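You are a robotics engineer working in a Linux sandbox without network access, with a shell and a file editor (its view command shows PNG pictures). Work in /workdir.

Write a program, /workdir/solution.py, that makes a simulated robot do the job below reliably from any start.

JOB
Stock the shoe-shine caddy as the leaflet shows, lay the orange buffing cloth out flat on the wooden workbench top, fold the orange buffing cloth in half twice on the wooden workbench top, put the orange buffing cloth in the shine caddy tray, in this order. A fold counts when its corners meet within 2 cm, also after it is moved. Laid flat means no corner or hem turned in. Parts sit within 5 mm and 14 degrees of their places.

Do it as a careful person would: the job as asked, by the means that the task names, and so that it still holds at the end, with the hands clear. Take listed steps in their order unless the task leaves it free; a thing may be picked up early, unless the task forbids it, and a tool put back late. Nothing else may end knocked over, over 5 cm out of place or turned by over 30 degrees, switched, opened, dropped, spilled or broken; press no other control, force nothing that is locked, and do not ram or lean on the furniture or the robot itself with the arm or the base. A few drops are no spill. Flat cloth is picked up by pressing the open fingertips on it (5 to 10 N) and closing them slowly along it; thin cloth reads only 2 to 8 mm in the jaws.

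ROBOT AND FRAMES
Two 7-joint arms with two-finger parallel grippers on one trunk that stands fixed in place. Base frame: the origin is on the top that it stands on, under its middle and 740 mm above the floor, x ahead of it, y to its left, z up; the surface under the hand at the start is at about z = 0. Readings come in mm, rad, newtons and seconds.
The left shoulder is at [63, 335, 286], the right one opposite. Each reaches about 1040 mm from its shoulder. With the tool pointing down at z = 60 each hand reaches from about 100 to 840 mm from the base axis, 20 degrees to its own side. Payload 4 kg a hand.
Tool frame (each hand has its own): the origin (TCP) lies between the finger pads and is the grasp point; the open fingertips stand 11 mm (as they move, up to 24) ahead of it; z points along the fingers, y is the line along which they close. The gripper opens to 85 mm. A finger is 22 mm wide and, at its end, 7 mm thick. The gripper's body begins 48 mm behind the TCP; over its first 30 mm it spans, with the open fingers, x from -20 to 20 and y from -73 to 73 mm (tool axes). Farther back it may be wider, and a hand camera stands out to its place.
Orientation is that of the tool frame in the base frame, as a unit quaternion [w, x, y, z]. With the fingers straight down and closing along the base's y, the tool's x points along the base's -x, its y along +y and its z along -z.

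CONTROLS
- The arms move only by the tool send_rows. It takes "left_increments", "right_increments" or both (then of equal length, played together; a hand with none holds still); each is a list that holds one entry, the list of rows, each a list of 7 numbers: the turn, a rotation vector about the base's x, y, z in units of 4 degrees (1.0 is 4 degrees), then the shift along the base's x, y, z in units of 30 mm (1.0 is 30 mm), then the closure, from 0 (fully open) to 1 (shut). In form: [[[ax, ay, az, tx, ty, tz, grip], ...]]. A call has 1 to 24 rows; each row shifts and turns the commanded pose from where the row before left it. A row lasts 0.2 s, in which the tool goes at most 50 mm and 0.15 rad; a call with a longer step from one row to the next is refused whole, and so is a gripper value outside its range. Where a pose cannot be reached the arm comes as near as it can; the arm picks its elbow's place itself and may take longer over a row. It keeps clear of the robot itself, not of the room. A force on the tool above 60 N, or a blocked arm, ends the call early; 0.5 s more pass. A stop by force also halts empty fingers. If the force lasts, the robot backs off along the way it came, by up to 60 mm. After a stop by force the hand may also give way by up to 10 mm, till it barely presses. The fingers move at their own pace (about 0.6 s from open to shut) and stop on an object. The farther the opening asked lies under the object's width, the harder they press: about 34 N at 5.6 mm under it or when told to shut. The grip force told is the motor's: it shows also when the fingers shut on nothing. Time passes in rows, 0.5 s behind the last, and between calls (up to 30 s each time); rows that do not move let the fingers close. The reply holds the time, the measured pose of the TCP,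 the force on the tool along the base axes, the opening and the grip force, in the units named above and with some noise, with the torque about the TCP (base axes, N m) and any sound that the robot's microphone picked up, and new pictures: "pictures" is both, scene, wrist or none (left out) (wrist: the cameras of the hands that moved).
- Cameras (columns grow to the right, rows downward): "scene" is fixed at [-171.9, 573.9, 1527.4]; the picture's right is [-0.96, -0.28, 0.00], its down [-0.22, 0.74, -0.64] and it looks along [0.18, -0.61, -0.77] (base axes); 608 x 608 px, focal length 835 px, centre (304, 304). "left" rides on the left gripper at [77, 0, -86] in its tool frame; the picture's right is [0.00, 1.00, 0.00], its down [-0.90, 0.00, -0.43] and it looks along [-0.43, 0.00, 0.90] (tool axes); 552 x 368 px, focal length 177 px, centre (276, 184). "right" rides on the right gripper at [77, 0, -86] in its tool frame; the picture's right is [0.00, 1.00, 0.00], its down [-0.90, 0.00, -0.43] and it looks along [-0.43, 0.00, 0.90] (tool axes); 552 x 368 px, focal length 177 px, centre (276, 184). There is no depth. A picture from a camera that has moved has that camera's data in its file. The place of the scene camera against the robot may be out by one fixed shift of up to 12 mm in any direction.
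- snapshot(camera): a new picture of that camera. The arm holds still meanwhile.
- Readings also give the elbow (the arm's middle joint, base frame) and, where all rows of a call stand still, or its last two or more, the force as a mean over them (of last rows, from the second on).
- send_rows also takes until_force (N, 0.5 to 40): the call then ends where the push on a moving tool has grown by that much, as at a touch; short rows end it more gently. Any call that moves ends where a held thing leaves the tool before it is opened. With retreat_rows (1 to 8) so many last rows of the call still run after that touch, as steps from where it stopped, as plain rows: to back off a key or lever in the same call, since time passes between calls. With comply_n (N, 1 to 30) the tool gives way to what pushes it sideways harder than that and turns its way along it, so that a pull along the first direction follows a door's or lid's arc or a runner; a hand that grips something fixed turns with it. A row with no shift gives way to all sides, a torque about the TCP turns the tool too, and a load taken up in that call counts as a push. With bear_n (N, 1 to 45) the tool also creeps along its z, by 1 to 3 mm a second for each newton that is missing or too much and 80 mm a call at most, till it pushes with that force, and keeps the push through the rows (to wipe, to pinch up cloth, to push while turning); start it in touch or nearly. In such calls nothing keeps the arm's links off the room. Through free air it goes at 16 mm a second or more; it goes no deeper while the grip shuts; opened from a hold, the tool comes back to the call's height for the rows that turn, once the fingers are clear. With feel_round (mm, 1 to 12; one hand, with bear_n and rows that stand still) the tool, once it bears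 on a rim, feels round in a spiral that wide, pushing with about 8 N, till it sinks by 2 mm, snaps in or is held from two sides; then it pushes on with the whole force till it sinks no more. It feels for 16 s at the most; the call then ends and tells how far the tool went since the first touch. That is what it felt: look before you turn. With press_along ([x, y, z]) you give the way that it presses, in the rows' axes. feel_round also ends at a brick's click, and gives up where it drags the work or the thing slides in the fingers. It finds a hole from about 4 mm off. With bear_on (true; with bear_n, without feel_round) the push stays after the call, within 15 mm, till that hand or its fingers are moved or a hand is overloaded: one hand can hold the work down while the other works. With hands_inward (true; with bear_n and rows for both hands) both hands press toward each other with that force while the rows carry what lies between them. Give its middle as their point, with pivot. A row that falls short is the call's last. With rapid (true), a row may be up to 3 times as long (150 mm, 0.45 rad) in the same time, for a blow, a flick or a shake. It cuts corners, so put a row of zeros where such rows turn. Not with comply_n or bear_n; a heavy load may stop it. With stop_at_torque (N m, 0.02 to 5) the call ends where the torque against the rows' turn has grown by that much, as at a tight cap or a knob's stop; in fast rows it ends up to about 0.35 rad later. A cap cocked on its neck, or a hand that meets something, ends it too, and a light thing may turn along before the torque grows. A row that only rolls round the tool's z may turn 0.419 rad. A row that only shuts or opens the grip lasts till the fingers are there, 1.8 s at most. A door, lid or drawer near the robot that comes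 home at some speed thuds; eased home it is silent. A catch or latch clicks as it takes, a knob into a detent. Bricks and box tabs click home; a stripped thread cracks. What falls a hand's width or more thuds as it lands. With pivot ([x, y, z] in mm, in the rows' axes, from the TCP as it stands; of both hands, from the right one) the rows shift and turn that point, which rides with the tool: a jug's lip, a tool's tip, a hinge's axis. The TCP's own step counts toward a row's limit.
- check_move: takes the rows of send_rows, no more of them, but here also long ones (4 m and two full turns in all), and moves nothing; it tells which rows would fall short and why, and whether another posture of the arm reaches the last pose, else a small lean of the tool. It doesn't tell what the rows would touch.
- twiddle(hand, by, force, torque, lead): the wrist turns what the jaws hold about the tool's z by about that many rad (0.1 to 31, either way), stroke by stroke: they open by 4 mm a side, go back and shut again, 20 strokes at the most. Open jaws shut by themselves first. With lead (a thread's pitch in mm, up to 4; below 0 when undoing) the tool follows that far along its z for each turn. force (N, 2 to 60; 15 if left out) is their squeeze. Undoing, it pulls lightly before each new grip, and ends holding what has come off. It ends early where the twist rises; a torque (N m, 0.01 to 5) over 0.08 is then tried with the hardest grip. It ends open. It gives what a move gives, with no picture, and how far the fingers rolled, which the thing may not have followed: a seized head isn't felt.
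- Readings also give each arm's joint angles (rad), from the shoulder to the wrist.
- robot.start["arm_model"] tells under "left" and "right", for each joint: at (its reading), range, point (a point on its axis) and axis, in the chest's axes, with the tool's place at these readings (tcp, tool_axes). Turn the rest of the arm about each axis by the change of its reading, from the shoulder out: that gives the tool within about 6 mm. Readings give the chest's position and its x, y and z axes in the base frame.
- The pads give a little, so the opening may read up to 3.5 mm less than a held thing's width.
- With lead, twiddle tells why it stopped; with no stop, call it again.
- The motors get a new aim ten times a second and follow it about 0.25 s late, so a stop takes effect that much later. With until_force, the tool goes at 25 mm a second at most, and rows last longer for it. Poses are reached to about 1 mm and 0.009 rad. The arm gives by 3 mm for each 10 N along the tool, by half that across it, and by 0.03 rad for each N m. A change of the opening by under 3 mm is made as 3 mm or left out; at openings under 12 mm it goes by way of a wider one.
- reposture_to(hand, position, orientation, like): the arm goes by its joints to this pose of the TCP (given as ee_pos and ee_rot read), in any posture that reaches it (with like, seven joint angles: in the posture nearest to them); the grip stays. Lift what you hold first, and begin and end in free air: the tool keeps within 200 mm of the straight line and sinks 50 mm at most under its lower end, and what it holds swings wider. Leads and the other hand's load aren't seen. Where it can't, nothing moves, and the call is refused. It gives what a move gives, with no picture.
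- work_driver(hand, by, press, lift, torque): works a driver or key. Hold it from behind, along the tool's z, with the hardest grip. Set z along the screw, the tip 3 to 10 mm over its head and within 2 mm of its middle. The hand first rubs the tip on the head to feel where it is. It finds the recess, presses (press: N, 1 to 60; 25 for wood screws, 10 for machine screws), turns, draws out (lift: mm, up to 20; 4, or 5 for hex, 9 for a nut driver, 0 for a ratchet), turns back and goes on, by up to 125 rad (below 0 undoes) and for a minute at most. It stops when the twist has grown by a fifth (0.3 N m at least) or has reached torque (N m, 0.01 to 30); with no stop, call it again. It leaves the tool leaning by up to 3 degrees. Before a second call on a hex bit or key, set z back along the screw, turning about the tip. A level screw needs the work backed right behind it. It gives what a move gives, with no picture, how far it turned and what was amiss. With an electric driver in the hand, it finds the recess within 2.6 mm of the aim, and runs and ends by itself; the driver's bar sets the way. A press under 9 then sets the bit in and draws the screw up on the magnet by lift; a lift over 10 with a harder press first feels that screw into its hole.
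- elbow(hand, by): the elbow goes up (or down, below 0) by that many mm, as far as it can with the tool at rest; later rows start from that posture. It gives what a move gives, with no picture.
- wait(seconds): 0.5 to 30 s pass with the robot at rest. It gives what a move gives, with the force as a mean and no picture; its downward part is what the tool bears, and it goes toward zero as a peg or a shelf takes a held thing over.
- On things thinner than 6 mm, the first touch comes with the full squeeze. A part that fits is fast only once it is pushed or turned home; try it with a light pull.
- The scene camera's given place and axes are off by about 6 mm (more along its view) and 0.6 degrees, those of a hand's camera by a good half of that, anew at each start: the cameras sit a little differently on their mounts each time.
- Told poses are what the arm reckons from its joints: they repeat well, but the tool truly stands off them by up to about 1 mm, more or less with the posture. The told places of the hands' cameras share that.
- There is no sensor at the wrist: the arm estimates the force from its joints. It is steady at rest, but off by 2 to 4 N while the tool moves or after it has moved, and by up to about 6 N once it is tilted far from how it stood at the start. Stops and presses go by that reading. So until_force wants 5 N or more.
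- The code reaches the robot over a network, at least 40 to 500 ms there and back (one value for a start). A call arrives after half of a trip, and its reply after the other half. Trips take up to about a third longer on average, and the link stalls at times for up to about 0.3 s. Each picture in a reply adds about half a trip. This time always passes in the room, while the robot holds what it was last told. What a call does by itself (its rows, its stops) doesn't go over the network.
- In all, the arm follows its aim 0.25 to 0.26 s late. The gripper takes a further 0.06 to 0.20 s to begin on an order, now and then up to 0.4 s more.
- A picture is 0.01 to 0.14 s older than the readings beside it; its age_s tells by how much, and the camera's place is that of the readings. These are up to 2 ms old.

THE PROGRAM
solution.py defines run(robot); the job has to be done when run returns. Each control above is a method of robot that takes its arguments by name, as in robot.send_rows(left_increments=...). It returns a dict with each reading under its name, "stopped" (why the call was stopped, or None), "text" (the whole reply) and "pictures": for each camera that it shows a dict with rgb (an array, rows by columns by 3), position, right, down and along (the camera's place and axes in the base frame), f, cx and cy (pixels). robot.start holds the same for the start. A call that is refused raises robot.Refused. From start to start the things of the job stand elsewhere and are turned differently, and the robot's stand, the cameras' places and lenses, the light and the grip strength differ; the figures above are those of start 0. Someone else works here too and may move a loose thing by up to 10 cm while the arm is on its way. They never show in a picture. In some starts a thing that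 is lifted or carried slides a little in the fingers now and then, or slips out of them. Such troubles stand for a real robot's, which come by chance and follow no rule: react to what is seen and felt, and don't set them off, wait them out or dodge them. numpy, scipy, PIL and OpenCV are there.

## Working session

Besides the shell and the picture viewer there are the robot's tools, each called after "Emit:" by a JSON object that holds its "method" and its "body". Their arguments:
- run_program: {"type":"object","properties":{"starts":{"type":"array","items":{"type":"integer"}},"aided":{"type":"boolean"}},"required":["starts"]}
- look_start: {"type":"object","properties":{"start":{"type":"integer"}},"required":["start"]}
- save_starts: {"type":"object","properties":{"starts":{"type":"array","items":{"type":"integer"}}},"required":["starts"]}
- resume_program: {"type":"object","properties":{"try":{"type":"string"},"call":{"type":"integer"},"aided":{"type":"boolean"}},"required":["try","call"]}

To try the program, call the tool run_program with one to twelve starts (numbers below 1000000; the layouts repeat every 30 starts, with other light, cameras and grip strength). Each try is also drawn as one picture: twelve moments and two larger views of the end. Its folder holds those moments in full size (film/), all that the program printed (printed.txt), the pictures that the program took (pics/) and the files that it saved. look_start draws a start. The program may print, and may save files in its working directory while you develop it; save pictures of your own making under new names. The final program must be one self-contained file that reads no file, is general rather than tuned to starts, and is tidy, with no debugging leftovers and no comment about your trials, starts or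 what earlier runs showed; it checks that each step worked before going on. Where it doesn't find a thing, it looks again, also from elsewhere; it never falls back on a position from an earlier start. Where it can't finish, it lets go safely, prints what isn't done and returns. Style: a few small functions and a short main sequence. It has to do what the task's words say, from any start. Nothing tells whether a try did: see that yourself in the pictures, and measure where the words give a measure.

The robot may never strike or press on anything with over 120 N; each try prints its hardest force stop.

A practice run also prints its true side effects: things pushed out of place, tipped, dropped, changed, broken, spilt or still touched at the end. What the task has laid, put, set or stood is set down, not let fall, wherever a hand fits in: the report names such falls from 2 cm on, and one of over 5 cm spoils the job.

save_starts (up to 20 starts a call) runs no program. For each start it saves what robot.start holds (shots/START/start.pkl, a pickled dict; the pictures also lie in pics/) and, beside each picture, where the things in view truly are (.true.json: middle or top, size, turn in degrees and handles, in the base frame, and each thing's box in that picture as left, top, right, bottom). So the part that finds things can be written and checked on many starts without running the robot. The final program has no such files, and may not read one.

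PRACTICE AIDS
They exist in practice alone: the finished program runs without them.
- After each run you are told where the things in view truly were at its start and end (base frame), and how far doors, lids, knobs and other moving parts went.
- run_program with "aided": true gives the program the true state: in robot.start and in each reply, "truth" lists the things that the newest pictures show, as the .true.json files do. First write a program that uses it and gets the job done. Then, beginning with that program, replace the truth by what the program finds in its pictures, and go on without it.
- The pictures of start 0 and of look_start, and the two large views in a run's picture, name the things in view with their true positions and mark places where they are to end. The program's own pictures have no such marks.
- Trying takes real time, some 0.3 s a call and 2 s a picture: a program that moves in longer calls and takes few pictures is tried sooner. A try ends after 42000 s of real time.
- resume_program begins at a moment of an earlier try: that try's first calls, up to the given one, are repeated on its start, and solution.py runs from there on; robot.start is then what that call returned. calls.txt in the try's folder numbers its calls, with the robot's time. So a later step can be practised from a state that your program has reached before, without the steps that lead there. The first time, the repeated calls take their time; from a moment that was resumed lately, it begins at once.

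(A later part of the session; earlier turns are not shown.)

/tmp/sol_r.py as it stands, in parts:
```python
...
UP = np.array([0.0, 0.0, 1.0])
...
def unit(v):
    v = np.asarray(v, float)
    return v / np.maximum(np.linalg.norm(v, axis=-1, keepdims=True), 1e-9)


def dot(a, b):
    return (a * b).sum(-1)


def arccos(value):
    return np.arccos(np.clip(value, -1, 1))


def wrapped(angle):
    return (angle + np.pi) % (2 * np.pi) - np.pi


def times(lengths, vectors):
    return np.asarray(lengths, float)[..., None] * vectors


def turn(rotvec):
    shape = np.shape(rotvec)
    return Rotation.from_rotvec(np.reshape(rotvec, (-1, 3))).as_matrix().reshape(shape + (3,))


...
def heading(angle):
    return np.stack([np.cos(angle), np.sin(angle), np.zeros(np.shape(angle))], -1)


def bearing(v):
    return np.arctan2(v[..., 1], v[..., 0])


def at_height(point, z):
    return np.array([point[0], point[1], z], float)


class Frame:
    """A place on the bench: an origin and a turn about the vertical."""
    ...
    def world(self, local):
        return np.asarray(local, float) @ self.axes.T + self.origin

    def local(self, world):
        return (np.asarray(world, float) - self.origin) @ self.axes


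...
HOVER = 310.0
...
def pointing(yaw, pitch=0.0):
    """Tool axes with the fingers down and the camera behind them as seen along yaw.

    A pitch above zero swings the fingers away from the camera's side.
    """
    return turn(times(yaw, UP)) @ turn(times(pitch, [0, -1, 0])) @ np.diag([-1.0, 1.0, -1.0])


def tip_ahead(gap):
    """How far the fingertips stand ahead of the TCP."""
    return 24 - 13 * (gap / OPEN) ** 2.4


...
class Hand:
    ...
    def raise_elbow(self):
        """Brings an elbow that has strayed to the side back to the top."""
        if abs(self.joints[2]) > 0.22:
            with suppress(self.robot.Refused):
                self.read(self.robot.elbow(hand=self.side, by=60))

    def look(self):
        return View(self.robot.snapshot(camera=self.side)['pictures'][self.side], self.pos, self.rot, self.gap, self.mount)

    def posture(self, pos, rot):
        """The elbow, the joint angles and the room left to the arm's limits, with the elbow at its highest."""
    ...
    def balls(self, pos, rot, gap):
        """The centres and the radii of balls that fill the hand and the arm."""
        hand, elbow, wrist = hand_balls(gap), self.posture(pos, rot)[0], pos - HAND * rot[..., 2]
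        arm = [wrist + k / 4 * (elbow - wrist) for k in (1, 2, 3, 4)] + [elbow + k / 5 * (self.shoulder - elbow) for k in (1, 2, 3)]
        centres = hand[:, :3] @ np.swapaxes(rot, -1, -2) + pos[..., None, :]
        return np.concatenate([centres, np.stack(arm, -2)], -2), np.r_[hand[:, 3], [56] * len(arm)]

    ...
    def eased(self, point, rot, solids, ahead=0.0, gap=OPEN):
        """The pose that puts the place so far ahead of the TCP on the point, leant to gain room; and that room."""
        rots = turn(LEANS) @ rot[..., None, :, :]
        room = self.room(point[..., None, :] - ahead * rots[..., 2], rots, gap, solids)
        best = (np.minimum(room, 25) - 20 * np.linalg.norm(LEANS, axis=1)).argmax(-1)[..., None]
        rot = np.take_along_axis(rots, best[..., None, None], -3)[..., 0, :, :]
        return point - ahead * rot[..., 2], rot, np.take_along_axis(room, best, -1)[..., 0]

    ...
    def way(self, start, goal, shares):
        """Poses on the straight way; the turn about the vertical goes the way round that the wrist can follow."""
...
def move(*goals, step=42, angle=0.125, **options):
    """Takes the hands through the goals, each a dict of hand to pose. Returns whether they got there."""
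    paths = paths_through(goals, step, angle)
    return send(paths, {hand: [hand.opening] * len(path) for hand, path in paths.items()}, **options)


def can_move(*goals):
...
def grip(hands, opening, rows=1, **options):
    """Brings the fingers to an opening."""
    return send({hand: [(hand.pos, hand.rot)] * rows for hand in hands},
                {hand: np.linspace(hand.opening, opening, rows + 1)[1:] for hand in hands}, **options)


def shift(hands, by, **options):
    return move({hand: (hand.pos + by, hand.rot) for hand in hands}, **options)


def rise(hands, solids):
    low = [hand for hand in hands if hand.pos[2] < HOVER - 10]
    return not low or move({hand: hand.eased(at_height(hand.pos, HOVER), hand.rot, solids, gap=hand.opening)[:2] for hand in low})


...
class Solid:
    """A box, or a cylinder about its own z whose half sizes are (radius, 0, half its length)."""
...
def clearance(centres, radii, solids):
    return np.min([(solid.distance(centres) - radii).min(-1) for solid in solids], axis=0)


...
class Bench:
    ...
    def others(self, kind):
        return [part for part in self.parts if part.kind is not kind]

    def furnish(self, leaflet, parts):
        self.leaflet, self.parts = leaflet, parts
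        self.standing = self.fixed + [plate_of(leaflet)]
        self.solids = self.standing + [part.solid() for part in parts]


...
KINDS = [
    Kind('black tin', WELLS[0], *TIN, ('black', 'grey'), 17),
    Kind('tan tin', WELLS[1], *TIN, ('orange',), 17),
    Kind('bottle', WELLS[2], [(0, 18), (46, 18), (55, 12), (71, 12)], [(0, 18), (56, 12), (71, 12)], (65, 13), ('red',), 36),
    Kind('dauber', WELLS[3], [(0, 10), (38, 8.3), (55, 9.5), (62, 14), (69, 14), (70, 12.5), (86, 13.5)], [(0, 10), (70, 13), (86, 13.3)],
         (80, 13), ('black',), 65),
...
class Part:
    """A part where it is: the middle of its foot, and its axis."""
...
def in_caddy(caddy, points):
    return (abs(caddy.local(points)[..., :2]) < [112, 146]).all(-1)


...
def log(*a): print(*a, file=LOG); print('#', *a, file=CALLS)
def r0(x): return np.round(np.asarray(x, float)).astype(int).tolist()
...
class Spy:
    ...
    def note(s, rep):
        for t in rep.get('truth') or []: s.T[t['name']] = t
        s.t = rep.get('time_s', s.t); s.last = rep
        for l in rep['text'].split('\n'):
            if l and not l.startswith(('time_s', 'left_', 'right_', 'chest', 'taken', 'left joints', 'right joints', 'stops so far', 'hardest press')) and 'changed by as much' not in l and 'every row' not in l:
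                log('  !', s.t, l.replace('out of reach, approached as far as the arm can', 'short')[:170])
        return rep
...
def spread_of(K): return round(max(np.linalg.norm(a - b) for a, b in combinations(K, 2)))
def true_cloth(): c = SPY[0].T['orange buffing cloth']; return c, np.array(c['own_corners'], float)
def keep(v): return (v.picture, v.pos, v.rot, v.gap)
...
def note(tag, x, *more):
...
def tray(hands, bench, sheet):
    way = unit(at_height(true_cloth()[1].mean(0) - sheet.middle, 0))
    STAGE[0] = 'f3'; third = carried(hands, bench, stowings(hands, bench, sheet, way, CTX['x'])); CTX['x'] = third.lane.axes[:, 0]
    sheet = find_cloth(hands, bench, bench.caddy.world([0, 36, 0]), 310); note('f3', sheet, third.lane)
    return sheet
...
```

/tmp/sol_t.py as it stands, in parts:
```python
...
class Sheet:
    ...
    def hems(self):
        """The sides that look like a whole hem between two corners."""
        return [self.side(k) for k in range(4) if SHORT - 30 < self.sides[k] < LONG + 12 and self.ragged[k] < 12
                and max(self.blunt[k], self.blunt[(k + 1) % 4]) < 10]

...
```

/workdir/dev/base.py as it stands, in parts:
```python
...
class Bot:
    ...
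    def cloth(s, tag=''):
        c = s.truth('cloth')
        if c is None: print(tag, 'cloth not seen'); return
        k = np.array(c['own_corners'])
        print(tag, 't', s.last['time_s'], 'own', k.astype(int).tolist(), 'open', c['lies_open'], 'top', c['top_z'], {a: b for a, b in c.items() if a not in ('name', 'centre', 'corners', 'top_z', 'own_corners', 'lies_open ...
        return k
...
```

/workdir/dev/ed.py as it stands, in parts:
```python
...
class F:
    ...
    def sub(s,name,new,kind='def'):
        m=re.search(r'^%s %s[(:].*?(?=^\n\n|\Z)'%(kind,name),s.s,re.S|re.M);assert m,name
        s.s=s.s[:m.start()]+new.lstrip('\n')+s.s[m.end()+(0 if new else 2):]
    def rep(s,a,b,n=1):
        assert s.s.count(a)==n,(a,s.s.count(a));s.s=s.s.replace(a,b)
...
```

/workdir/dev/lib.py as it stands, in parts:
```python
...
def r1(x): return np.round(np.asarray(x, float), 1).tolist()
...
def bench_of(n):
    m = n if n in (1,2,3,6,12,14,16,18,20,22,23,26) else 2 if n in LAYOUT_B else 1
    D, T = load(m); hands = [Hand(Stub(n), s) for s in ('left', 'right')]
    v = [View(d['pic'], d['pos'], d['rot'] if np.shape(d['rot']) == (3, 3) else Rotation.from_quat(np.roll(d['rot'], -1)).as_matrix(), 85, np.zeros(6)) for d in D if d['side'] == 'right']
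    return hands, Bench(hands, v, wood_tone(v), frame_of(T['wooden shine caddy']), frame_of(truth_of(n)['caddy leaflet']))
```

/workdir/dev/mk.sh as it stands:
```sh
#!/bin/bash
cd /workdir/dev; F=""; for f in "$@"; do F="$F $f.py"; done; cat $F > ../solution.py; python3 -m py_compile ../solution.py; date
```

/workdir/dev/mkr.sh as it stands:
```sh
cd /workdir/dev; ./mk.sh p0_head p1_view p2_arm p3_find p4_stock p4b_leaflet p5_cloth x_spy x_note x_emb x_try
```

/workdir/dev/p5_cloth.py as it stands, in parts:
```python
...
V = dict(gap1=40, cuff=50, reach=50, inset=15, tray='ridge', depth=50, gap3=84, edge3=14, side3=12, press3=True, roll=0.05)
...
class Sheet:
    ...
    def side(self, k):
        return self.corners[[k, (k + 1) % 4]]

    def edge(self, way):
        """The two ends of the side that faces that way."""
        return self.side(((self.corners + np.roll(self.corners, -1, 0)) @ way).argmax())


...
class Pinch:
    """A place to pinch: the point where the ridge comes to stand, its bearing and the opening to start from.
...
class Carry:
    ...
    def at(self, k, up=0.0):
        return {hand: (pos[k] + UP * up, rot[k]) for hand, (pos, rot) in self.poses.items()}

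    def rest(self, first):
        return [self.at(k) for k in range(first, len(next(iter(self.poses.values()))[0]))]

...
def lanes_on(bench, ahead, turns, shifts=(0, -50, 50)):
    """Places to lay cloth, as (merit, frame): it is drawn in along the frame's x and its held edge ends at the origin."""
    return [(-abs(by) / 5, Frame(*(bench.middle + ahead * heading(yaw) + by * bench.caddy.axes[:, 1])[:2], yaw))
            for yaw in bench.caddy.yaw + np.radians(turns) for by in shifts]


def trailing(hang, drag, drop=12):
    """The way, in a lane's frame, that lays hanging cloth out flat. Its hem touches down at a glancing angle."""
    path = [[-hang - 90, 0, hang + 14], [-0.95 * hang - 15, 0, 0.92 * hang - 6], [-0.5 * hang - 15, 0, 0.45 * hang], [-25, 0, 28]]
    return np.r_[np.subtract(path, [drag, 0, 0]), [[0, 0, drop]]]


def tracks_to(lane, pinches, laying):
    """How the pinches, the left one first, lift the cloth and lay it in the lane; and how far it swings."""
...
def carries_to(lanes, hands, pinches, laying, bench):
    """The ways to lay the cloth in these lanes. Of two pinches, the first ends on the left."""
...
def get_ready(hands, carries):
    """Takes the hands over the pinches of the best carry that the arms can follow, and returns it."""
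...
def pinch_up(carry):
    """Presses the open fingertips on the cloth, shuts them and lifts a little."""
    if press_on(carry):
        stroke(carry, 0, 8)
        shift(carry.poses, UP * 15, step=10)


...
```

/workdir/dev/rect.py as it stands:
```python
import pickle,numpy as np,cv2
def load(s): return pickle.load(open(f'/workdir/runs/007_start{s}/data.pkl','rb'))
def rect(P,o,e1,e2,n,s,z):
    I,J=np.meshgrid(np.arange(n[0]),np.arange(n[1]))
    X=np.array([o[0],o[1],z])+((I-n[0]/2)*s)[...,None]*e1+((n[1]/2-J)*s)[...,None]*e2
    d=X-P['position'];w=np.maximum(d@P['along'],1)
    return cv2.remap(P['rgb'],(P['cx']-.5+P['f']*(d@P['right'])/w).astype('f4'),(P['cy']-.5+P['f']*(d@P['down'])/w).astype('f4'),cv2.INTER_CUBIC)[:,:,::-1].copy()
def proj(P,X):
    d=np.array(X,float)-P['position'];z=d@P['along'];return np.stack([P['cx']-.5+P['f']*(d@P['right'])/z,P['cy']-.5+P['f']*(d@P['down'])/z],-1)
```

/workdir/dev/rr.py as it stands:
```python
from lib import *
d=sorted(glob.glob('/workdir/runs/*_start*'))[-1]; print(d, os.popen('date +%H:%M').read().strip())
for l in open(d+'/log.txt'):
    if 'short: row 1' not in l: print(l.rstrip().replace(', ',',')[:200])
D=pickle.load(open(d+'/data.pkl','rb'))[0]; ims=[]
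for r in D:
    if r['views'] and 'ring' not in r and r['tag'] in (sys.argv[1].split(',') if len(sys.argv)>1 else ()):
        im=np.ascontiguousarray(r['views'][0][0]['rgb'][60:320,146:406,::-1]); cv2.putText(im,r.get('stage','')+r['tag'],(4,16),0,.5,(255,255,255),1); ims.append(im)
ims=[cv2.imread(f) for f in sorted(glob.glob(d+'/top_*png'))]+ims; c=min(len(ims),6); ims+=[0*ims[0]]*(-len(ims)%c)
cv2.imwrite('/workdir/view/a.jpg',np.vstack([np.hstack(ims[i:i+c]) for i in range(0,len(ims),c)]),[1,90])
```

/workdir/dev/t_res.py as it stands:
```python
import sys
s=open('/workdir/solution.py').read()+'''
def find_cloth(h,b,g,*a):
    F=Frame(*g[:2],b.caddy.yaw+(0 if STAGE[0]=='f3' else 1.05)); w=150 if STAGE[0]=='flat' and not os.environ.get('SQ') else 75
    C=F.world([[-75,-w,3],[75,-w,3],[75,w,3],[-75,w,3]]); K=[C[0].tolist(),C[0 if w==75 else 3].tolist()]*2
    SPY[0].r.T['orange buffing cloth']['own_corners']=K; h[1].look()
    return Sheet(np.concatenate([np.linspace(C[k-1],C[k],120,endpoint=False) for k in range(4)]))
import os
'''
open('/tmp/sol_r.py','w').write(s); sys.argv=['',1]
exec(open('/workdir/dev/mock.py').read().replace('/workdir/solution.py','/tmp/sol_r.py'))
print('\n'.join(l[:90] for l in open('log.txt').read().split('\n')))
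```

```bash
cd /workdir/dev && cp x_try.py old_try49.py && cat > x_try.py <<'EOF'
def mid_folds(hands, bench, crease, hems, gap=70):
    ends = crease.mean(0), hems.mean(0); found = []
    pinches = [Pinch(end + inset * unit(other - end), bearing(other - end), gap) for (end, other), inset in zip(permutations(ends), (14, 20))]
    for order in (pinches, pinches[::-1]):
        found += carries_to(lanes_on(bench, 170, (90, -90, 60, -60, 120, -120), (0,)), hands, order, np.array([[-380, 0, 145], [-280, 0, 110], [-180, 0, 75], [-80, 0, 40], [0, 0, 12]]), bench)
    return found
def trial(spy, hands, bench):
    sheet = find_cloth(hands, bench, bench.middle, 330)
    K = true_cloth()[1]; x = -unit(at_height(K.mean(0) - sheet.middle, 0)); STAGE[0] = 'f2'
    carry = get_ready(hands, mid_folds(hands, bench, sheet.edge(x), sheet.edge(-x))); lane = carry.lane; hs = list(carry.poses)
    pinch_up(carry); note('carry', carry); move(*carry.rest(2)[:4], step=28)
    for h in hs: h.raise_elbow()
    X, Y = lane.axes[:, 0], lane.axes[:, 1]; side = {h: lane.local(p + 24 * r[:, 2])[1] for h, (p, r) in carry.at(-1).items()}
    def pose(u, z, roll=0):
        k = np.interp(u, [-380, -280, -180, -80, 0], [5, 6, 7, 8, 9]); out = {}
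        for h in hs:
            rot = turn(roll * Y) @ h.way(carry.at(5)[h], carry.at(9)[h], [(k - 5) / 4])[0][1]
            out[h] = (lane.world([u, side[h], z]) - 24 * rot[:, 2], rot)
        return out
    order = []
    def rec(name, tag='x'):
        v = hands[1].look(); c = np.mean([h.pos + 24 * h.rot[:, 2] for h in hs], 0); K = true_cloth()[1]; L = (K - c * [1, 1, 0]) @ lane.axes
        if not order: order.extend(np.argsort(L[:, 0]))
        DATA.append(dict(tag=tag, stage=name, K=K, views=[keep(v)]))
        log(name, 'z', round(c[2]), r0(L[order]), 'xy', spread_of(K[:, :2]), [h.gap for h in hs])
    H = 125; base = [(u, z) for u, _, z in trailing(H, 40)]; lin = [(-380, H + 14), (0, 12)]
    styles = [('lin', lin, 0, 16), ('base', base, 0, 16), ('mid', [(-380, H + 14), (-290, 70), (-60, 50), (0, 12)], 0, 16), ('top', [(-380, H + 14), (-120, 85), (0, 12)], 0, 16),
              ('low', [(-380, H + 14), (-240, 30), (0, 12)], 0, 16), ('fast', lin, 0, 46), ('rapid', lin, 0, 130), ('roll+', [(u - 100, z) for u, z in base], 0.6, 16), ('roll-', base, -0.6, 16),
              ('steps', [(-380, H + 14), (-304, 114), (-228, 88), (-152, 63), (-76, 37), (0, 12)], 0, 16)]
    for name, path, roll, step in styles:
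        start = pose(*path[0], roll)
        if not can_move(start, *[pose(*p, roll) for p in path[1:]]): log(name, 'cannot'); continue
        move(start, step=28); move(*[start] * 6)
        if name in ('lin', 'roll+', 'roll-', 'steps'): rec(name + ' hang', 'hang')
        if name == 'steps':
            for p in path[1:]: move(pose(*p), step=step); rec(name)
        else:
            move(*[pose(*p, roll) for p in path[1:]], step=step, **(dict(rapid=True) if step > 50 else {})); rec(name, 'laid')
            move(pose(-130, H + 20), step=28)
    grip(hs, 36, 3); shift(hs, UP * 36, step=12); rise(hands, bench.solids)
    sheet = find_cloth(hands, bench, lane.world([-60, 0, 0]), 310); note('f2', sheet, lane)
EOF
./mkr.sh && cd .. && python3 dev/t_res.py 2>&1 | tail -30
```

```text
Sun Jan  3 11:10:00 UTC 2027
calls 58 cpu 2
  carry t6 rl lane [-243, 143] -60 m 12 gaps [3.0, 3.0]
lin hang z 139 [[118, -140, 3], [118, -140, 3], [377, 11, 3], [377, 11, 3]] xy 300 [3.0, 3
lin z 12 [[-262, -140, 3], [-262, -140, 3], [-3, 11, 3], [-3, 11, 3]] xy 300 [3.0, 3.0]
base z 12 [[-262, -140, 3], [-262, -140, 3], [-3, 11, 3], [-3, 11, 3]] xy 300 [3.0, 3.0]
mid z 12 [[-262, -140, 3], [-262, -140, 3], [-3, 11, 3], [-3, 11, 3]] xy 300 [3.0, 3.0]
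top z 12 [[-262, -140, 3], [-262, -140, 3], [-3, 11, 3], [-3, 11, 3]] xy 300 [3.0, 3.0]
low z 12 [[-262, -140, 3], [-262, -140, 3], [-3, 11, 3], [-3, 11, 3]] xy 300 [3.0, 3.0]
fast z 12 [[-262, -140, 3], [-262, -140, 3], [-3, 11, 3], [-3, 11, 3]] xy 300 [3.0, 3.0]
rapid z 12 [[-262, -140, 3], [-262, -140, 3], [-3, 11, 3], [-3, 11, 3]] xy 300 [3.0, 3.0]
roll+ hang z 139 [[93, -140, 3], [93, -140, 3], [352, 11, 3], [352, 11, 3]] xy 300 [3.0, 3
roll+ z 12 [[-162, -140, 3], [-162, -140, 3], [97, 11, 3], [97, 11, 3]] xy 300 [3.0, 3.0]
roll- hang z 139 [[-7, -140, 3], [-7, -140, 3], [252, 11, 3], [252, 11, 3]] xy 300 [3.0, 3
roll- z 12 [[-262, -140, 3], [-262, -140, 3], [-3, 11, 3], [-3, 11, 3]] xy 300 [3.0, 3.0]
steps hang z 139 [[118, -140, 3], [118, -140, 3], [377, 11, 3], [377, 11, 3]] xy 300 [3.0,
steps z 114 [[42, -140, 3], [42, -140, 3], [301, 11, 3], [301, 11, 3]] xy 300 [3.0, 3.0]
steps z 88 [[-34, -140, 3], [-34, -140, 3], [225, 11, 3], [225, 11, 3]] xy 300 [3.0, 3.0]
steps z 63 [[-110, -140, 3], [-110, -140, 3], [149, 11, 3], [149, 11, 3]] xy 300 [3.0, 3.0
steps z 37 [[-186, -140, 3], [-186, -140, 3], [73, 11, 3], [73, 11, 3]] xy 300 [3.0, 3.0]
steps z 12 [[-262, -140, 3], [-262, -140, 3], [-3, 11, 3], [-3, 11, 3]] xy 300 [3.0, 3.0]
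1 f2 t58 share 0.24 sides [150, 150, 150, 150] blunt [0, 0, 0, 0] rag 0 | open 0.23 top 70
```

Emit:
{"method": "resume_program", "body": {"try": "045_start9", "call": 321, "aided": true}}

```text
start 9: the program ran to its end; ended at 919 s after 92 calls; force stops 0; side effects: none; picture: runs/050_start9/film.png
truly, at the start (base frame, mm): black polish tin middle [36.0, -776.0, 21.0], turned 72.0 degrees; tan polish tin middle [112.0, -725.0, 24.0], turned 175.0 degrees; leather cream bottle middle [215.0, -791.0, 36.0], turned -152.0 degrees; polish dauber middle [221.0, -690.0, 55.0], turned -12.0 degrees; orange buffing cloth middle [212.0, -175.0, 21.0], its own corners [[167.0, -143.0, 1.0], [114.0, -197.0, 26.0], [273.0, -159.0, 8.0], [276.0, -106.0, 2.0]], 23% lying open; wooden workbench top top [340.0, -340.0, 0.0], turned -90.0 degrees; shine caddy tray top [181.0, -535.0, 18.0], turned -90.0 degrees; blue work t-shirt middle [482.0, 143.0, 44.0], its own corners (two of the hem, then the upper outer ends) [[388.0, 135.0, 4.0], [492.0, 161.0, 2.0], [401.0, 14.0, 12.0], [413.0, 202.0, 1.0]], the middle of its top edge [592.0, 111.0, 4.0], 12% lying open; shining board middle [145.0, -590.0, 6.0], turned -90.0 degrees; wooden shine caddy middle [145.0, -535.0, 28.0], turned -90.0 degrees; caddy leaflet middle [494.0, -399.0, 133.0], turned -85.0 degrees
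truly, at the end (base frame, mm): black polish tin middle [34.0, -461.0, 30.0], turned 173.0 degrees; tan polish tin middle [34.0, -524.0, 30.0], turned 157.0 degrees; leather cream bottle middle [34.0, -580.0, 54.0], turned -170.0 degrees; polish dauber middle [34.0, -622.0, 61.0], turned -69.0 degrees; orange buffing cloth middle [537.0, -142.0, 7.0], its own corners [[435.0, -110.0, 10.0], [452.0, -117.0, 1.0], [437.0, -113.0, 2.0], [440.0, -115.0, 3.0]], 25% lying open; wooden workbench top top [340.0, -340.0, 0.0], turned -90.0 degrees; shine caddy tray top [181.0, -535.0, 18.0], turned -90.0 degrees; blue work t-shirt middle [482.0, 143.0, 44.0], its own corners (two of the hem, then the upper outer ends) [[388.0, 135.0, 4.0], [492.0, 161.0, 2.0], [401.0, 14.0, 12.0], [413.0, 202.0, 1.0]], the middle of its top edge [592.0, 111.0, 4.0], 12% lying open
```

```bash
cd /workdir && python3 dev/rr.py carry,hang,laid
```

```text
/workdir/runs/050_start9 11:24
  carry t769 lr lane [-413,438] 120 m 31 gaps [4.8,5.1]
lin hang z 139 [[-21,84,24],[7,74,18],[8,84,19],[14,70,19]] xy 37 [4.8,5.1]
lin z 13 [[-115,86,7],[-113,79,1],[-106,76,1],[-87,75,1]] xy 29 [4.8,5.5]
base z 13 [[-115,85,6],[-108,79,2],[-105,78,1],[-91,73,1]] xy 27 [4.8,5.5]
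mid z 13 [[-113,86,7],[-108,78,2],[-105,78,1],[-86,75,1]] xy 29 [4.8,5.5]
top z 14 [[-113,87,7],[-110,81,2],[-106,77,1],[-92,69,1]] xy 27 [4.8,5.5]
low z 13 [[-114,86,6],[-109,77,1],[-106,78,1],[-87,73,1]] xy 30 [4.8,5.5]
fast z 13 [[-112,87,7],[-110,80,1],[-105,77,1],[-94,66,1]] xy 28 [4.8,5.5]
rapid z 13 [[-113,89,8],[-109,86,2],[-103,88,2],[-94,78,1]] xy 22 [4.8,5.5]
roll+ hang z 139 [[-38,85,29],[-17,76,22],[-21,86,16],[-5,72,16]] xy 35 [4.8,5.1]
roll+ z 12 [[-119,86,9],[-119,79,4],[-122,86,2],[-112,75,1]] xy 15 [5.1,5.5]
roll- hang z 138 [[-17,84,19],[-3,75,15],[-4,82,14],[16,69,22]] xy 36 [4.8,5.1]
roll- z 13 [[-110,86,6],[-104,83,1],[-100,84,1],[-75,80,1]] xy 36 [4.8,5.1]
steps hang z 139 [[-23,84,22],[-8,74,15],[-8,82,11],[8,68,17]] xy 35 [4.8,4.8]
steps z 114 [[-41,86,5],[-39,76,1],[-37,82,1],[-19,69,2]] xy 28 [4.8,4.8]
steps z 88 [[-65,87,5],[-67,79,2],[-65,85,1],[-51,72,1]] xy 21 [4.8,4.8]
steps z 63 [[-90,87,8],[-90,80,2],[-89,86,1],[-74,72,1]] xy 22 [4.8,4.8]
steps z 37 [[-109,83,8],[-110,76,2],[-109,83,1],[-94,71,1]] xy 20 [4.8,4.8]
steps z 14 [[-114,88,7],[-115,79,3],[-117,82,1],[-106,72,1]] xy 17 [5.5,5.1]
1 f2 t918 share 0.24 sides [159,143,156,143] blunt [1,3,13,4] rag 9 | open 0.25 top 28 [[-122,85,10],[-111,70,1],[-122,81,2],[-120,78,3]] spread 20
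```

View /workdir/view/a.jpg

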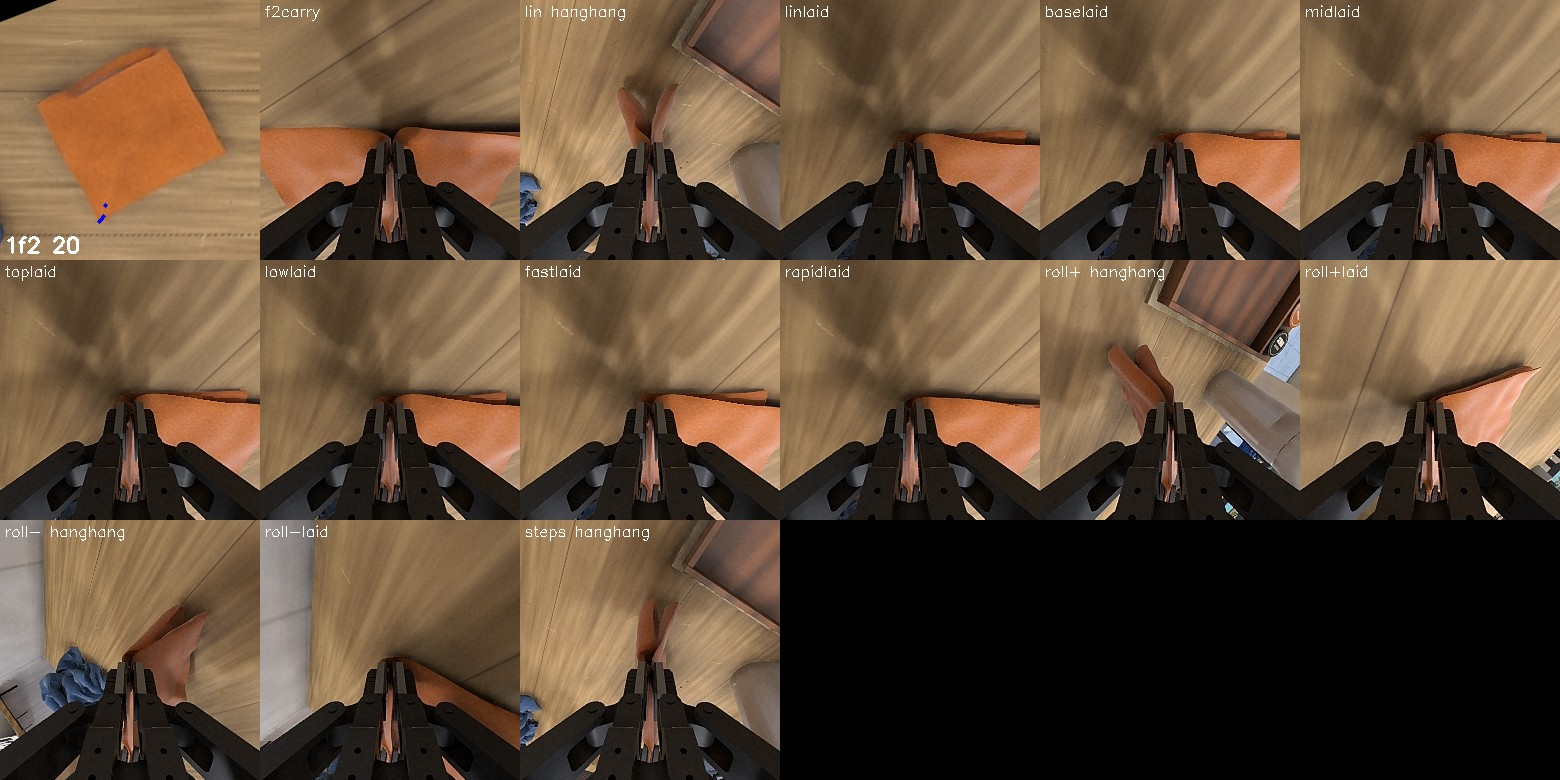

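```bash
cd /workdir; cd dev; cp p5_cloth.py old_p5h.py; cat ed.py lib.py t_res.py | head -120; grep -n "class Bench" -A75 p3_find.py
```

```text
import re
class F:
    def __init__(s,p): s.p='/workdir/dev/'+p+'.py';s.s=open(s.p).read()
    def sub(s,name,new,kind='def'):
        m=re.search(r'^%s %s[(:].*?(?=^\n\n|\Z)'%(kind,name),s.s,re.S|re.M);assert m,name
        s.s=s.s[:m.start()]+new.lstrip('\n')+s.s[m.end()+(0 if new else 2):]
    def rep(s,a,b,n=1):
        assert s.s.count(a)==n,(a,s.s.count(a));s.s=s.s.replace(a,b)
    def __enter__(s): return s
    def __exit__(s,t,*a):
        if t is None: open(s.p,'w').write(s.s)
import pickle, sys, os
_src = ''.join(open(f'/workdir/dev/{p}.py').read() for p in ('p0_head','p1_view','p2_arm','p3_find','p4_stock','p4b_leaflet','p5_cloth'))
exec(_src)
def r0(x): return np.round(np.asarray(x, float)).astype(int).tolist()
def r1(x): return np.round(np.asarray(x, float), 1).tolist()
def note(*a): pass
import glob, json
from rect import load
class Stub:
    def __init__(s, n): s.start = pickle.load(open(f'/workdir/shots/{n}/start.pkl', 'rb'))
def truth_of(n):
    T = {}
    for f in glob.glob(f'/workdir/shots/{n}/pics/*.true.json'):
        t = json.load(open(f)); T.update({x['name']: x for x in (t if isinstance(t, list) else t.get('things'))})
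    return T
def frame_of(t): return Frame(*t['centre'][:2], np.radians(t['yaw']))
LAYOUT_B = (2, 6, 12, 22, 24, 29)
def bench_of(n):
    m = n if n in (1,2,3,6,12,14,16,18,20,22,23,26) else 2 if n in LAYOUT_B else 1
    D, T = load(m); hands = [Hand(Stub(n), s) for s in ('left', 'right')]
    v = [View(d['pic'], d['pos'], d['rot'] if np.shape(d['rot']) == (3, 3) else Rotation.from_quat(np.roll(d['rot'], -1)).as_matrix(), 85, np.zeros(6)) for d in D if d['side'] == 'right']
    return hands, Bench(hands, v, wood_tone(v), frame_of(T['wooden shine caddy']), frame_of(truth_of(n)['caddy leaflet']))
import sys
s=open('/workdir/solution.py').read()+'''
def find_cloth(h,b,g,*a):
    F=Frame(*g[:2],b.caddy.yaw+(0 if STAGE[0]=='f3' else 1.05)); w=150 if STAGE[0]=='flat' and not os.environ.get('SQ') else 75
    C=F.world([[-75,-w,3],[75,-w,3],[75,w,3],[-75,w,3]]); K=[C[0].tolist(),C[0 if w==75 else 3].tolist()]*2
    SPY[0].r.T['orange buffing cloth']['own_corners']=K; h[1].look()
    return Sheet(np.concatenate([np.linspace(C[k-1],C[k],120,endpoint=False) for k in range(4)]))
import os
'''
open('/tmp/sol_r.py','w').write(s); sys.argv=['',1]
exec(open('/workdir/dev/mock.py').read().replace('/workdir/solution.py','/tmp/sol_r.py'))
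print('\n'.join(l[:90] for l in open('log.txt').read().split('\n')))
168:class Bench:
169-    """What stands on the bench, as solids to keep clear of, and the middle of the room between the caddy and the shirt."""
170-
171-    def __init__(self, hands, views, wood, caddy, leaflet):
172-        def box(u, v, top):
173-            return Solid(caddy.world([np.mean(u), np.mean(v), 0]), [np.ptp(u) / 2, np.ptp(v) / 2, top], caddy.axes)
174-
175-        bare = np.max([view.at(coloured(view, wood, 'wood'), PLAN.points) for view in views], axis=0) > 0.6
176-        bare = largest_patch(ndimage.binary_opening(bare, iterations=4))
177-        blue = pooled(views, [coloured(view, wood, 'blue') for view in views], PLAN.points) > 0.3
178-        (start, near, _), (end, wall, _) = np.percentile(caddy.local(PLAN.points[bare]), [0.05, 99.95], axis=0)
179-        start = min(start, caddy.local(hands[0].shoulder)[0] - 45)
180-        self.wood, self.caddy, self.top = wood, caddy, box((start, end), (near, wall), 9).distance(PLAN.points) < 0
181-        shirt = Heap(largest_patch(ndimage.binary_opening(blue & self.top & ~bare, iterations=3)))
182-        self.fixed = robot_solids(hands) + [
183-            shirt, box((-2000, 2000), (wall, 2000), 2000), box((min(end, 530) + 20, 2000), (-2000, 2000), 2000),
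184-            box((-2000, 2000), (-2000, near - 230), 2000), box((-2000, start - 45), (wall - 300, 2000), 2000),
185-            box((-120, 230), (-155, 155), 12), box((-112, 112), (-146, -70), BLOCK_TOP),
186-            box((-112, 112), (-74.7, -67.7), RIM), box((-112, 112), (139, 146), RIM),
187-            box((-112, -105), (-74, 146), RIM), box((105, 112), (-74, 146), RIM)]
188-        strips = caddy.world([[(u, v, 50) for v in np.arange(wall - 470, wall - 100, 10)] for u in range(-120, -600, -5)])
189-        width = 5 * len(list(takewhile(lambda strip: shirt.distance(strip).min() > 0, strips)))
190-        self.middle = caddy.world([-120 - max(width, 360) / 2, wall - 290, 0])
191-        self.furnish(leaflet, [])
192-
193-    def part(self, kind):
194-        return next((part for part in self.parts if part.kind is kind), None)
195-
196-    def others(self, kind):
197-        return [part for part in self.parts if part.kind is not kind]
198-
199-    def furnish(self, leaflet, parts):
200-        self.leaflet, self.parts = leaflet, parts
201-        self.standing = self.fixed + [plate_of(leaflet)]
202-        self.solids = self.standing + [part.solid() for part in parts]
203-
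204-
205-# ---------------------------------------------------------------- the parts
206-
207-class Kind:
208-    """A part that is round about its axis.
209-
210-    Its profile and the rings that show on it are (height, radius) pairs; so is its mark, a patch of these colours.
211-    A flat part is known by the light ring printed on its lid, a long one by its outline.
212-    """
213-
214-    def __init__(self, name, well, profile, rings, mark, colours, grip):
215-        self.name, self.well, self.rings, self.mark, self.colours, self.grip = name, well, rings, mark, colours, grip
216-        self.heights, self.radii = np.array(profile, float).T
217-        self.length, self.width = self.heights[-1], 2 * self.radii.max()
218-        self.flat = self.length < self.width
219-
220-    def radius(self, height):
221-        return np.interp(height, self.heights, self.radii, -1, -1)
222-
223-
224-TIN = [(0, 27), (24, 27)], [(24, 21.6)], (24, 25)
225-KINDS = [
226-    Kind('black tin', WELLS[0], *TIN, ('black', 'grey'), 17),
227-    Kind('tan tin', WELLS[1], *TIN, ('orange',), 17),
228-    Kind('bottle', WELLS[2], [(0, 18), (46, 18), (55, 12), (71, 12)], [(0, 18), (56, 12), (71, 12)], (65, 13), ('red',), 36),
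229-    Kind('dauber', WELLS[3], [(0, 10), (38, 8.3), (55, 9.5), (62, 14), (69, 14), (70, 12.5), (86, 13.5)], [(0, 10), (70, 13), (86, 13.3)],
230-         (80, 13), ('black',), 65),
231-]
232-
233-
234-class Part:
235-    """A part where it is: the middle of its foot, and its axis."""
236-
237-    def __init__(self, kind, foot, axis):
238-        self.kind, self.foot, self.axis = kind, np.array(foot, float), unit(axis)
239-        across = unit(np.cross(UP if abs(self.axis[2]) < 0.8 else [0, 1, 0], self.axis))
240-        self.axes = np.array([across, np.cross(self.axis, across), self.axis]).T
241-
242-    def at(self, height):
243-        return self.foot + times(height, self.axis)
```

```bash
cd /workdir/dev && python3 - <<'EOF'
from ed import F
with F('p5_cloth') as f:
    f.rep("V = dict(gap1=40, cuff=50, reach=50, inset=15, tray='ridge', depth=50, gap3=84, edge3=14, side3=12, press3=True, roll=0.05)", "V = dict(gap1=40, gap2=70, inset2=18, rolls=(0.85, 0.6), end=0.3, end3=0.6, side3=0, roll=0.05)")
    f.rep('''to follow a track (points, turns of the cloth there).''', '''to follow a track (points, the cloth's turns and the hand's leans there).''')
    f.rep('''    beside = [Solid(others[:, None, None] + UP * 230, [60, 0, 170])] if other else []
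    way = hand.eased(points, pointing(yaws[:, None] + np.r_[0, track[1]]), solids + beside, tip_ahead(0), 20)
''', '''    leans = turn(np.r_[[0 * UP], track[2]])
    beside = [Solid((others + 230 * leans[..., 2])[:, None, None], [60, 0, 170])] if other else []
    way = hand.eased(points, leans @ pointing(yaws[:, None] + np.r_[0, track[1]]), solids + beside, tip_ahead(0), 20)
''')
    f.rep("    leaning = np.arccos(-rot[..., 2, 2].clip(-1, 1))\n", "    leaning = arccos(-dot(way[1][..., 2], leans[..., 2]))\n")
    f.rep("(pinch.point[None] + 60 * UP, [0])", "(pinch.point[None] + 60 * UP, [0], [0 * UP])")
    f.sub('trailing', '''
def trailing(hang, drop=12, roll=0.0, last_roll=0.0):
    """The way that lays hanging cloth out flat, as rows of place along the lane, height and roll of the hands.

    The hem touches down at a glancing angle. Rolling the fingers back keeps the lower layers from landing short.
    """
    return np.array([[-hang - 90, hang + 14, roll], [-0.95 * hang - 15, 0.92 * hang - 6, roll], [-0.5 * hang - 15, 0.45 * hang, roll],
                     [-25, 28, (roll + last_roll) / 2], [0, drop, last_roll]])
''')
    f.rep('''    laying, left, right = lane.world(laying), pinches[0].point, pinches[-1].point
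''', '''    leans = times(np.r_[0, 0, laying[0, 2] / 2, laying[:, 2]], lane.axes[:, 1])
    laying, left, right = lane.world(laying[:, [0, 2, 1]] * [1, 0, 1]), pinches[0].point, pinches[-1].point
''')
    f.rep("shares * turned))", "shares * turned, leans))")
    f.rep("trailing(280, 0, 22 if flip else 14)", "trailing(280, 22 if flip else 14)")
    f.rep("[[-380, 0, 390], [-330, 0, 350], [-200, 0, 200], [-30, 0, 30], [0, 0, 14]]", "[[-380, 390, 0], [-330, 350, 0], [-200, 200, 0], [-30, 30, 0], [0, 14, 0]]")
    for n in ('fold_lanes', 'first_folds', 'second_folds'): f.sub(n, '')
    f.sub('stowings', '''
def halvings(hands, bench, ends, insets, gap, length, lanes):
    """The ways to lift cloth of that length by the two ends of its middle line and to lay it down doubled."""
    pinches = [Pinch(end + inset * unit(other - end), bearing(other - end), gap) for (end, other), inset in zip(permutations(ends), insets)]
    for roll in V['rolls']:
        laying = trailing((length - gap) / 2 + 6, 12, roll, V['end'])
        found = [carry for order in permutations(pinches) for carry in carries_to(lanes, hands, order, laying, bench)]
        if found:
            break
    return found


def first_folds(hands, bench, sheet, lanes):
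    return [carry for k in (0, 1) for carry in
            halvings(hands, bench, (sheet.side(k).mean(0), sheet.side(k + 2).mean(0)), (14, 14), V['gap1'], sheet.sides[k], lanes)]


def second_folds(hands, bench, crease, hems, lanes):
    return halvings(hands, bench, (crease.mean(0), hems.mean(0)), (14, V['inset2']), V['gap2'], np.linalg.norm(crease[0] - crease[1]), lanes)


def stowings(hands, bench, crease, flap):
    """The ways to take the folded cloth by the flap that stands up along its last crease, and to lay it in the tray."""
    inward = np.cross(UP, unit(crease[1] - crease[0]))
    base = crease.mean(0) + flap * inward
    pinch = Pinch(base, bearing(inward) - np.pi / 2, flap + 18, -np.pi / 2, sweep=inward, level=4 + 18 * in_caddy(bench.caddy, base))
    lanes = [(0, Frame(*(bench.caddy.world([0, 36, 0]) + 45 * heading(yaw))[:2], yaw)) for yaw in bench.caddy.yaw + np.radians([0, 180, -90])]
    return carries_to(lanes, hands, [pinch], trailing(120, 12, V['rolls'][0], V['end3']) + [0, 18, 0], bench)
''')
EOF
cat > t_lane.py <<'EOF'
from lib import *
import time
for n in map(int, sys.argv[1:]):
    hands, b = bench_of(n); b.furnish(Frame(*b.caddy.world([170, 345, 0])[:2], b.caddy.yaw), [Part(k, b.caddy.world(k.well), UP) for k in KINDS])
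    print('start', n, 'middle', r0(b.caddy.local(b.middle))); m = lambda c: '%4d' % max(x.merit for x in c) if c else '   -'; t = time.time()
    for a in range(-180, 180, 30):
        row = []
        for r in (0.85, 0.6):
            V['rolls'] = (r,)
            for sh in (-60, 0, 60):
                L = lanes_on(b, 75, (a,), (sh,)); F = L[0][1]
                row.append(m(halvings(hands, b, F.world([[-75, 150, 0], [-75, -150, 0]]), (14, 14), 40, 305, L)))
            row.append('|')
        for r in (0.85, 0.6):
            V['rolls'] = (r,)
            for sh in (-60, 0, 60):
                L = lanes_on(b, 45, (a,), (sh,)); F = L[0][1]
                row.append(m(halvings(hands, b, F.world([[-45, 75, 0], [-45, -75, 0]]), (14, 18), 70, 305, L)))
            row.append('|')
        V['rolls'] = (0.85,); F = lanes_on(b, 45, (a,), (0,))[0][1]; c = stowings(hands, b, F.world([[25, -75, 0], [25, 75, 0]]), 30)
        print('%5d' % a, *row, m(c), sorted({r0(np.degrees(wrapped(x.lane.yaw - b.caddy.yaw))) for x in c}))
    print(time.time() - t)
EOF
python3 t_lane.py 1 2
```

```text
start 1 middle [-328, 291, 0]
 -180   96  115    - |   96  114    - |   31    -    - |   27    -    - |    8 [0]
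 -150  105  138   82 |  109  141   78 |    -    -    - |    -    -    - |    - []
 -120    -   85   96 |   91  115  106 |    -    -   45 |   21   51   50 |   22 [-90, 0]
  -90    -  131  126 |  117  135  127 |    -    -    - |    -    -   47 |   27 [-90, 0]
  -60  119  134  121 |  124  136  118 |    -    -    - |    -    -    - |   24 [-90, 0]
  -30    -    -   86 |    -    -    - |    -   55   31 |   39   59   26 |   29 [-90, 0]
    0    -    -    - |   57    -    - |    -    -    - |    -    -    - |   33 [-90, 0]
   30    -    -    - |  102    -    - |    -    -    - |    -    -    - |   29 [-90, 0]
   60  107    -    - |  113  126  110 |   42    -    - |   48   56   37 |   24 [-90, 0]
   90  129  139  115 |  129  141  118 |   46   57   41 |   52   64    - |   20 [-90, 0]
  120  124  115   91 |  125  124  106 |    -    -    - |    8   20   26 |   16 [-90, 0]
  150  121  111   72 |  121  125   90 |    9    -    - |    -    -    - |   12 [-90, 0]
4.318213224411011
start 2 middle [-330, 288, 0]
 -180  102  123  116 |   89  123  116 |    -    -    - |    -    -    - |   31 [-180, 0]
 -150    -  111   96 |    -  129   99 |    -   46   40 |   28    -    - |   27 [-180, -90, 0]
 -120    -  114  114 |  117  122  113 |    -    -    - |    -    -    - |   28 [-180, -90, 0]
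  -90  123    -  129 |  124  141  129 |   40    -    - |   46   16    4 |   32 [-180, -90, 0]
  -60    -    -   90 |    -    -   93 |    -   25   43 |    -   56   48 |   28 [-180, -90, 0]
  -30   45  107   90 |   86  118   97 |    -    -    - |    -    -    - |   28 [-180, -90, 0]
    0  101  122  121 |  106  124  123 |    -   52   43 |    -   58   48 |   32 [-180, -90, 0]
   30  119  139  116 |  119  141  121 |   38   54   34 |   40   58    - |   28 [-180, -90, 0]
   60  128  134  102 |  129  136  116 |   45   54    - |   46   58   46 |   24 [-180, -90, 0]
   90  129  140  115 |  129  141  118 |    -    -    - |    -    -    - |   20 [-180, -90, 0]
  120  106  115   91 |  106  116  106 |   46    -    - |   44   58   42 |   23 [-180, 0]
  150  112  128   99 |  112  134  115 |    -   54    - |    -   58   43 |   27 [-180, 0]
3.3038761615753174
```

```bash
cd /workdir/dev && python3 - <<'EOF'
from ed import F
with F('p5_cloth') as f:
    f.sub('pinch_poses', '''
def pinch_poses(hand, pinch, solids):
    """The poses in which the fingertips can stand on the cloth: their yaws, places, axes and merits."""
    turns, halves, pitches = np.array(list(product(pinch.turns, (0, np.pi), np.linspace(-0.6, 0.6, 7)))).T
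    yaws = pinch.ridge + turns + halves
    rot = pointing(yaws, pitches)
    pos = pinch.point - pinch.gap / 2 * pinch.sweep - tip_ahead(pinch.gap) * rot[..., 2] + times(11 * abs(np.sin(pitches)) + 1, UP)
    room = np.min([hand.room(pos + UP * up, rot, pinch.gap, solids) for up in (0, 80)], axis=0)
    merit = np.minimum(room, 25) - 50 * abs(pitches) - 25 * abs(turns)
    return [values[room > 6] for values in (yaws, pos, rot, merit)]
''')
    f.sub('holds_for', '''
def holds_for(hand, pinch, track, solids, other=None):
    """A hand's best ways to pinch and then to follow a track (points, and the cloth's turns and leans there).

    On a track with leans the hand moves as one with the cloth. On others it leans to gain room, also from the other
    hand, whose pinch and track are then given.
    """
    firm = np.any(track[2])
    points, others = (np.r_[[at_height(job[0].point, HOVER)], job[1][0]] for job in ((pinch, track), other or (pinch, track)))
    yaws, pos, rot, merit = pinch_poses(hand, pinch, solids + [hand_over(other[0].point)] if other and not firm else solids)
    if not len(yaws):
        return pos, rot, merit
    wanted = pointing(yaws[:, None] + np.r_[0, track[1]])
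    _, rots, room = hand.eased(points, wanted, solids + [hand_over(others[:, None, None])] if other else solids, tip_ahead(0), 20)
    if firm:
        rots[:, 1:] = wanted[:, 1:] = turn(track[2]) @ turn(times(track[1], UP)) @ rot[:, None]
        room = hand.room(points - tip_ahead(0) * rots[..., 2], rots, 20, solids)
    leaning, room = arccos(dot(rots[..., 2], wanted[..., 2])), room.min(1)
    pos, rot = np.insert(points - tip_ahead(0) * rots[..., 2], 1, pos, axis=1), np.insert(rots, 1, rot, axis=1)
    unwinds = abs(np.diff(hand.posture(pos, rot)[1][..., 6])).max(1) > np.pi
    merit = np.where((room > 5) & ~unwinds, merit + np.minimum(room, 25) - 20 * (leaning.mean(1) + leaning[:, -1]), -np.inf)
    best = [k for k in np.argsort(-merit) if merit[k] > -np.inf and (firm or merit[k] == merit[yaws == yaws[k]].max())]
    return pos[best], rot[best], merit[best]


def hand_over(point):
    return Solid(point + UP * 230, [60, 0, 170])
''')
EOF
python3 t_lane.py 1 2
```

```text
start 1 middle [-328, 291, 0]
 -180   86    -   59 |   86    -   59 |   66   89   86 |   66   89   86 |    - []
 -150   99  131   71 |  116  133   71 |   61   67    - |   71   67    - |    - []
 -120   73   77  101 |   81   77  104 |    -    -    - |    -    -   74 |    - []
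  -90    -   51   57 |    -   69  102 |    -    -   52 |    -   83   89 |    - []
  -60  112  132  121 |  117  132  118 |   77   89   74 |   77   89   74 |    - []
  -30   90   75   77 |   91  111   76 |    -   93   96 |   96  101   96 |    - []
    0    -    -    - |    -    -    - |    -    -    - |    -    -   59 |    - []
   30    -    -    - |    -    -    - |    -    -    - |    -    -    - |    - []
   60    -    -    - |    -    -    - |   79    -    - |   95    -    - |    - []
   90  129    -    - |  129  141    - |   89   81    - |   90  101   69 |    - []
  120  117   88   53 |  125  118   80 |   77   52    - |   77   78   36 |    - []
  150  121  114   63 |  121  122   85 |   96   81   84 |   96  107   96 |    - []
12.282820224761963
start 2 middle [-330, 288, 0]
 -180  103  131  116 |  109  131  116 |   69   66   43 |   69   68   44 |    - []
 -150    -    -   91 |   66   99   83 |    -    -    - |    -    -    - |    - []
 -120    -    -    - |    -   44   91 |    -    -   68 |    -   74   69 |    - []
  -90  109  126  129 |  119  141  129 |   74   89   68 |   84   95   69 |    - []
  -60    -   80   90 |   72  102   93 |    -   89   93 |   56  101   93 |    - []
  -30    -    -    - |    -    -    - |    -    -   73 |    -    -   78 |    - []
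    0    -    -    - |    -    -   25 |    -    -    - |   90   93   77 |    - []
   30  107    -    - |  119  135  111 |   90   94    - |   90  102   90 |    - []
   60  111    -    - |  129  131   73 |   90    -    - |   90  102   49 |    - []
   90  129    -    - |  129  141    - |   69   76    - |   69   81   54 |    - []
  120   97   80    - |  105  111   78 |   94   81    - |   96  100   66 |    - []
  150  112  117   33 |  112  128  102 |   90   94   77 |   90  101   90 |    - []
16.133230924606323
```

```bash
cd /workdir/dev && cat > /tmp/t.py <<'EOF'
from lib import *
hands, b = bench_of(1); b.furnish(Frame(*b.caddy.world([170, 345, 0])[:2], b.caddy.yaw), [Part(k, b.caddy.world(k.well), UP) for k in KINDS])
print(hands[1].robot.start['arm_model']['right']['range'])
def why(hand, pinch, track):
    yaws, pos, rot, merit = pinch_poses(hand, pinch, b.solids)
    for y, r, m in zip(yaws, rot, merit):
        if m < 14: continue
        rots = turn(track[2]) @ turn(times(track[1], UP)) @ r; P = track[0] - 24 * rots[..., 2]; e, q, lim = hand.posture(P, rots)
        c = [clearance(*hand.balls(P, rots, 20), [s]).min() for s in b.solids]
        print(hand.side, r0(np.degrees(wrapped(y))), r1(r[2, 0]), 'lim', r0(lim[3:]), 'q5', r1(q[3:, 4]), 'q6', r1(q[3:, 5]), 'q7', r1(q[2:, 6]), 'clear', r0(min(c)), np.argmin(c))
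F = lanes_on(b, 45, (90,), (0,))[0][1]; crease = F.world([[25, -75, 0], [25, 75, 0]]); inward = -F.axes[:, 0]
p = Pinch(F.origin, bearing(inward) - np.pi / 2, 48, -np.pi / 2, sweep=inward, level=4)
for a in (0, 180, -90):
    yaw = b.caddy.yaw + np.radians(a); L = Frame(*(b.caddy.world([0, 36, 0]) + 45 * heading(yaw))[:2], yaw); print(a)
    why(hands[1], p, tracks_to(L, [p], trailing(120, 12, .85, .6) + [0, 18, 0])[0][0])
for a in (180, 90):
    F = lanes_on(b, 75, (a,), (0,))[0][1]; ps = [Pinch(F.world([-75, s * 136, 0]), F.yaw - s * np.pi / 2, 40) for s in (1, -1)]; print('f1', a)
    T = tracks_to(F, ps, trailing(138, 12, .85, .3))[0]
    for h, k in ((0, 0), (1, 1)): why(hands[h], ps[k], T[k])
EOF
PYTHONPATH=. python3 /tmp/t.py
```

```text
Traceback (most recent call last):
  File "/tmp/t.py", line 1, in <module>
    from lib import *
  File "/workdir/dev/lib.py", line 3, in <module>
    exec(_src)
    ~~~~^^^^^^
  File "<string>", line 8, in <module>
ModuleNotFoundError: No module named 'cv2'
```

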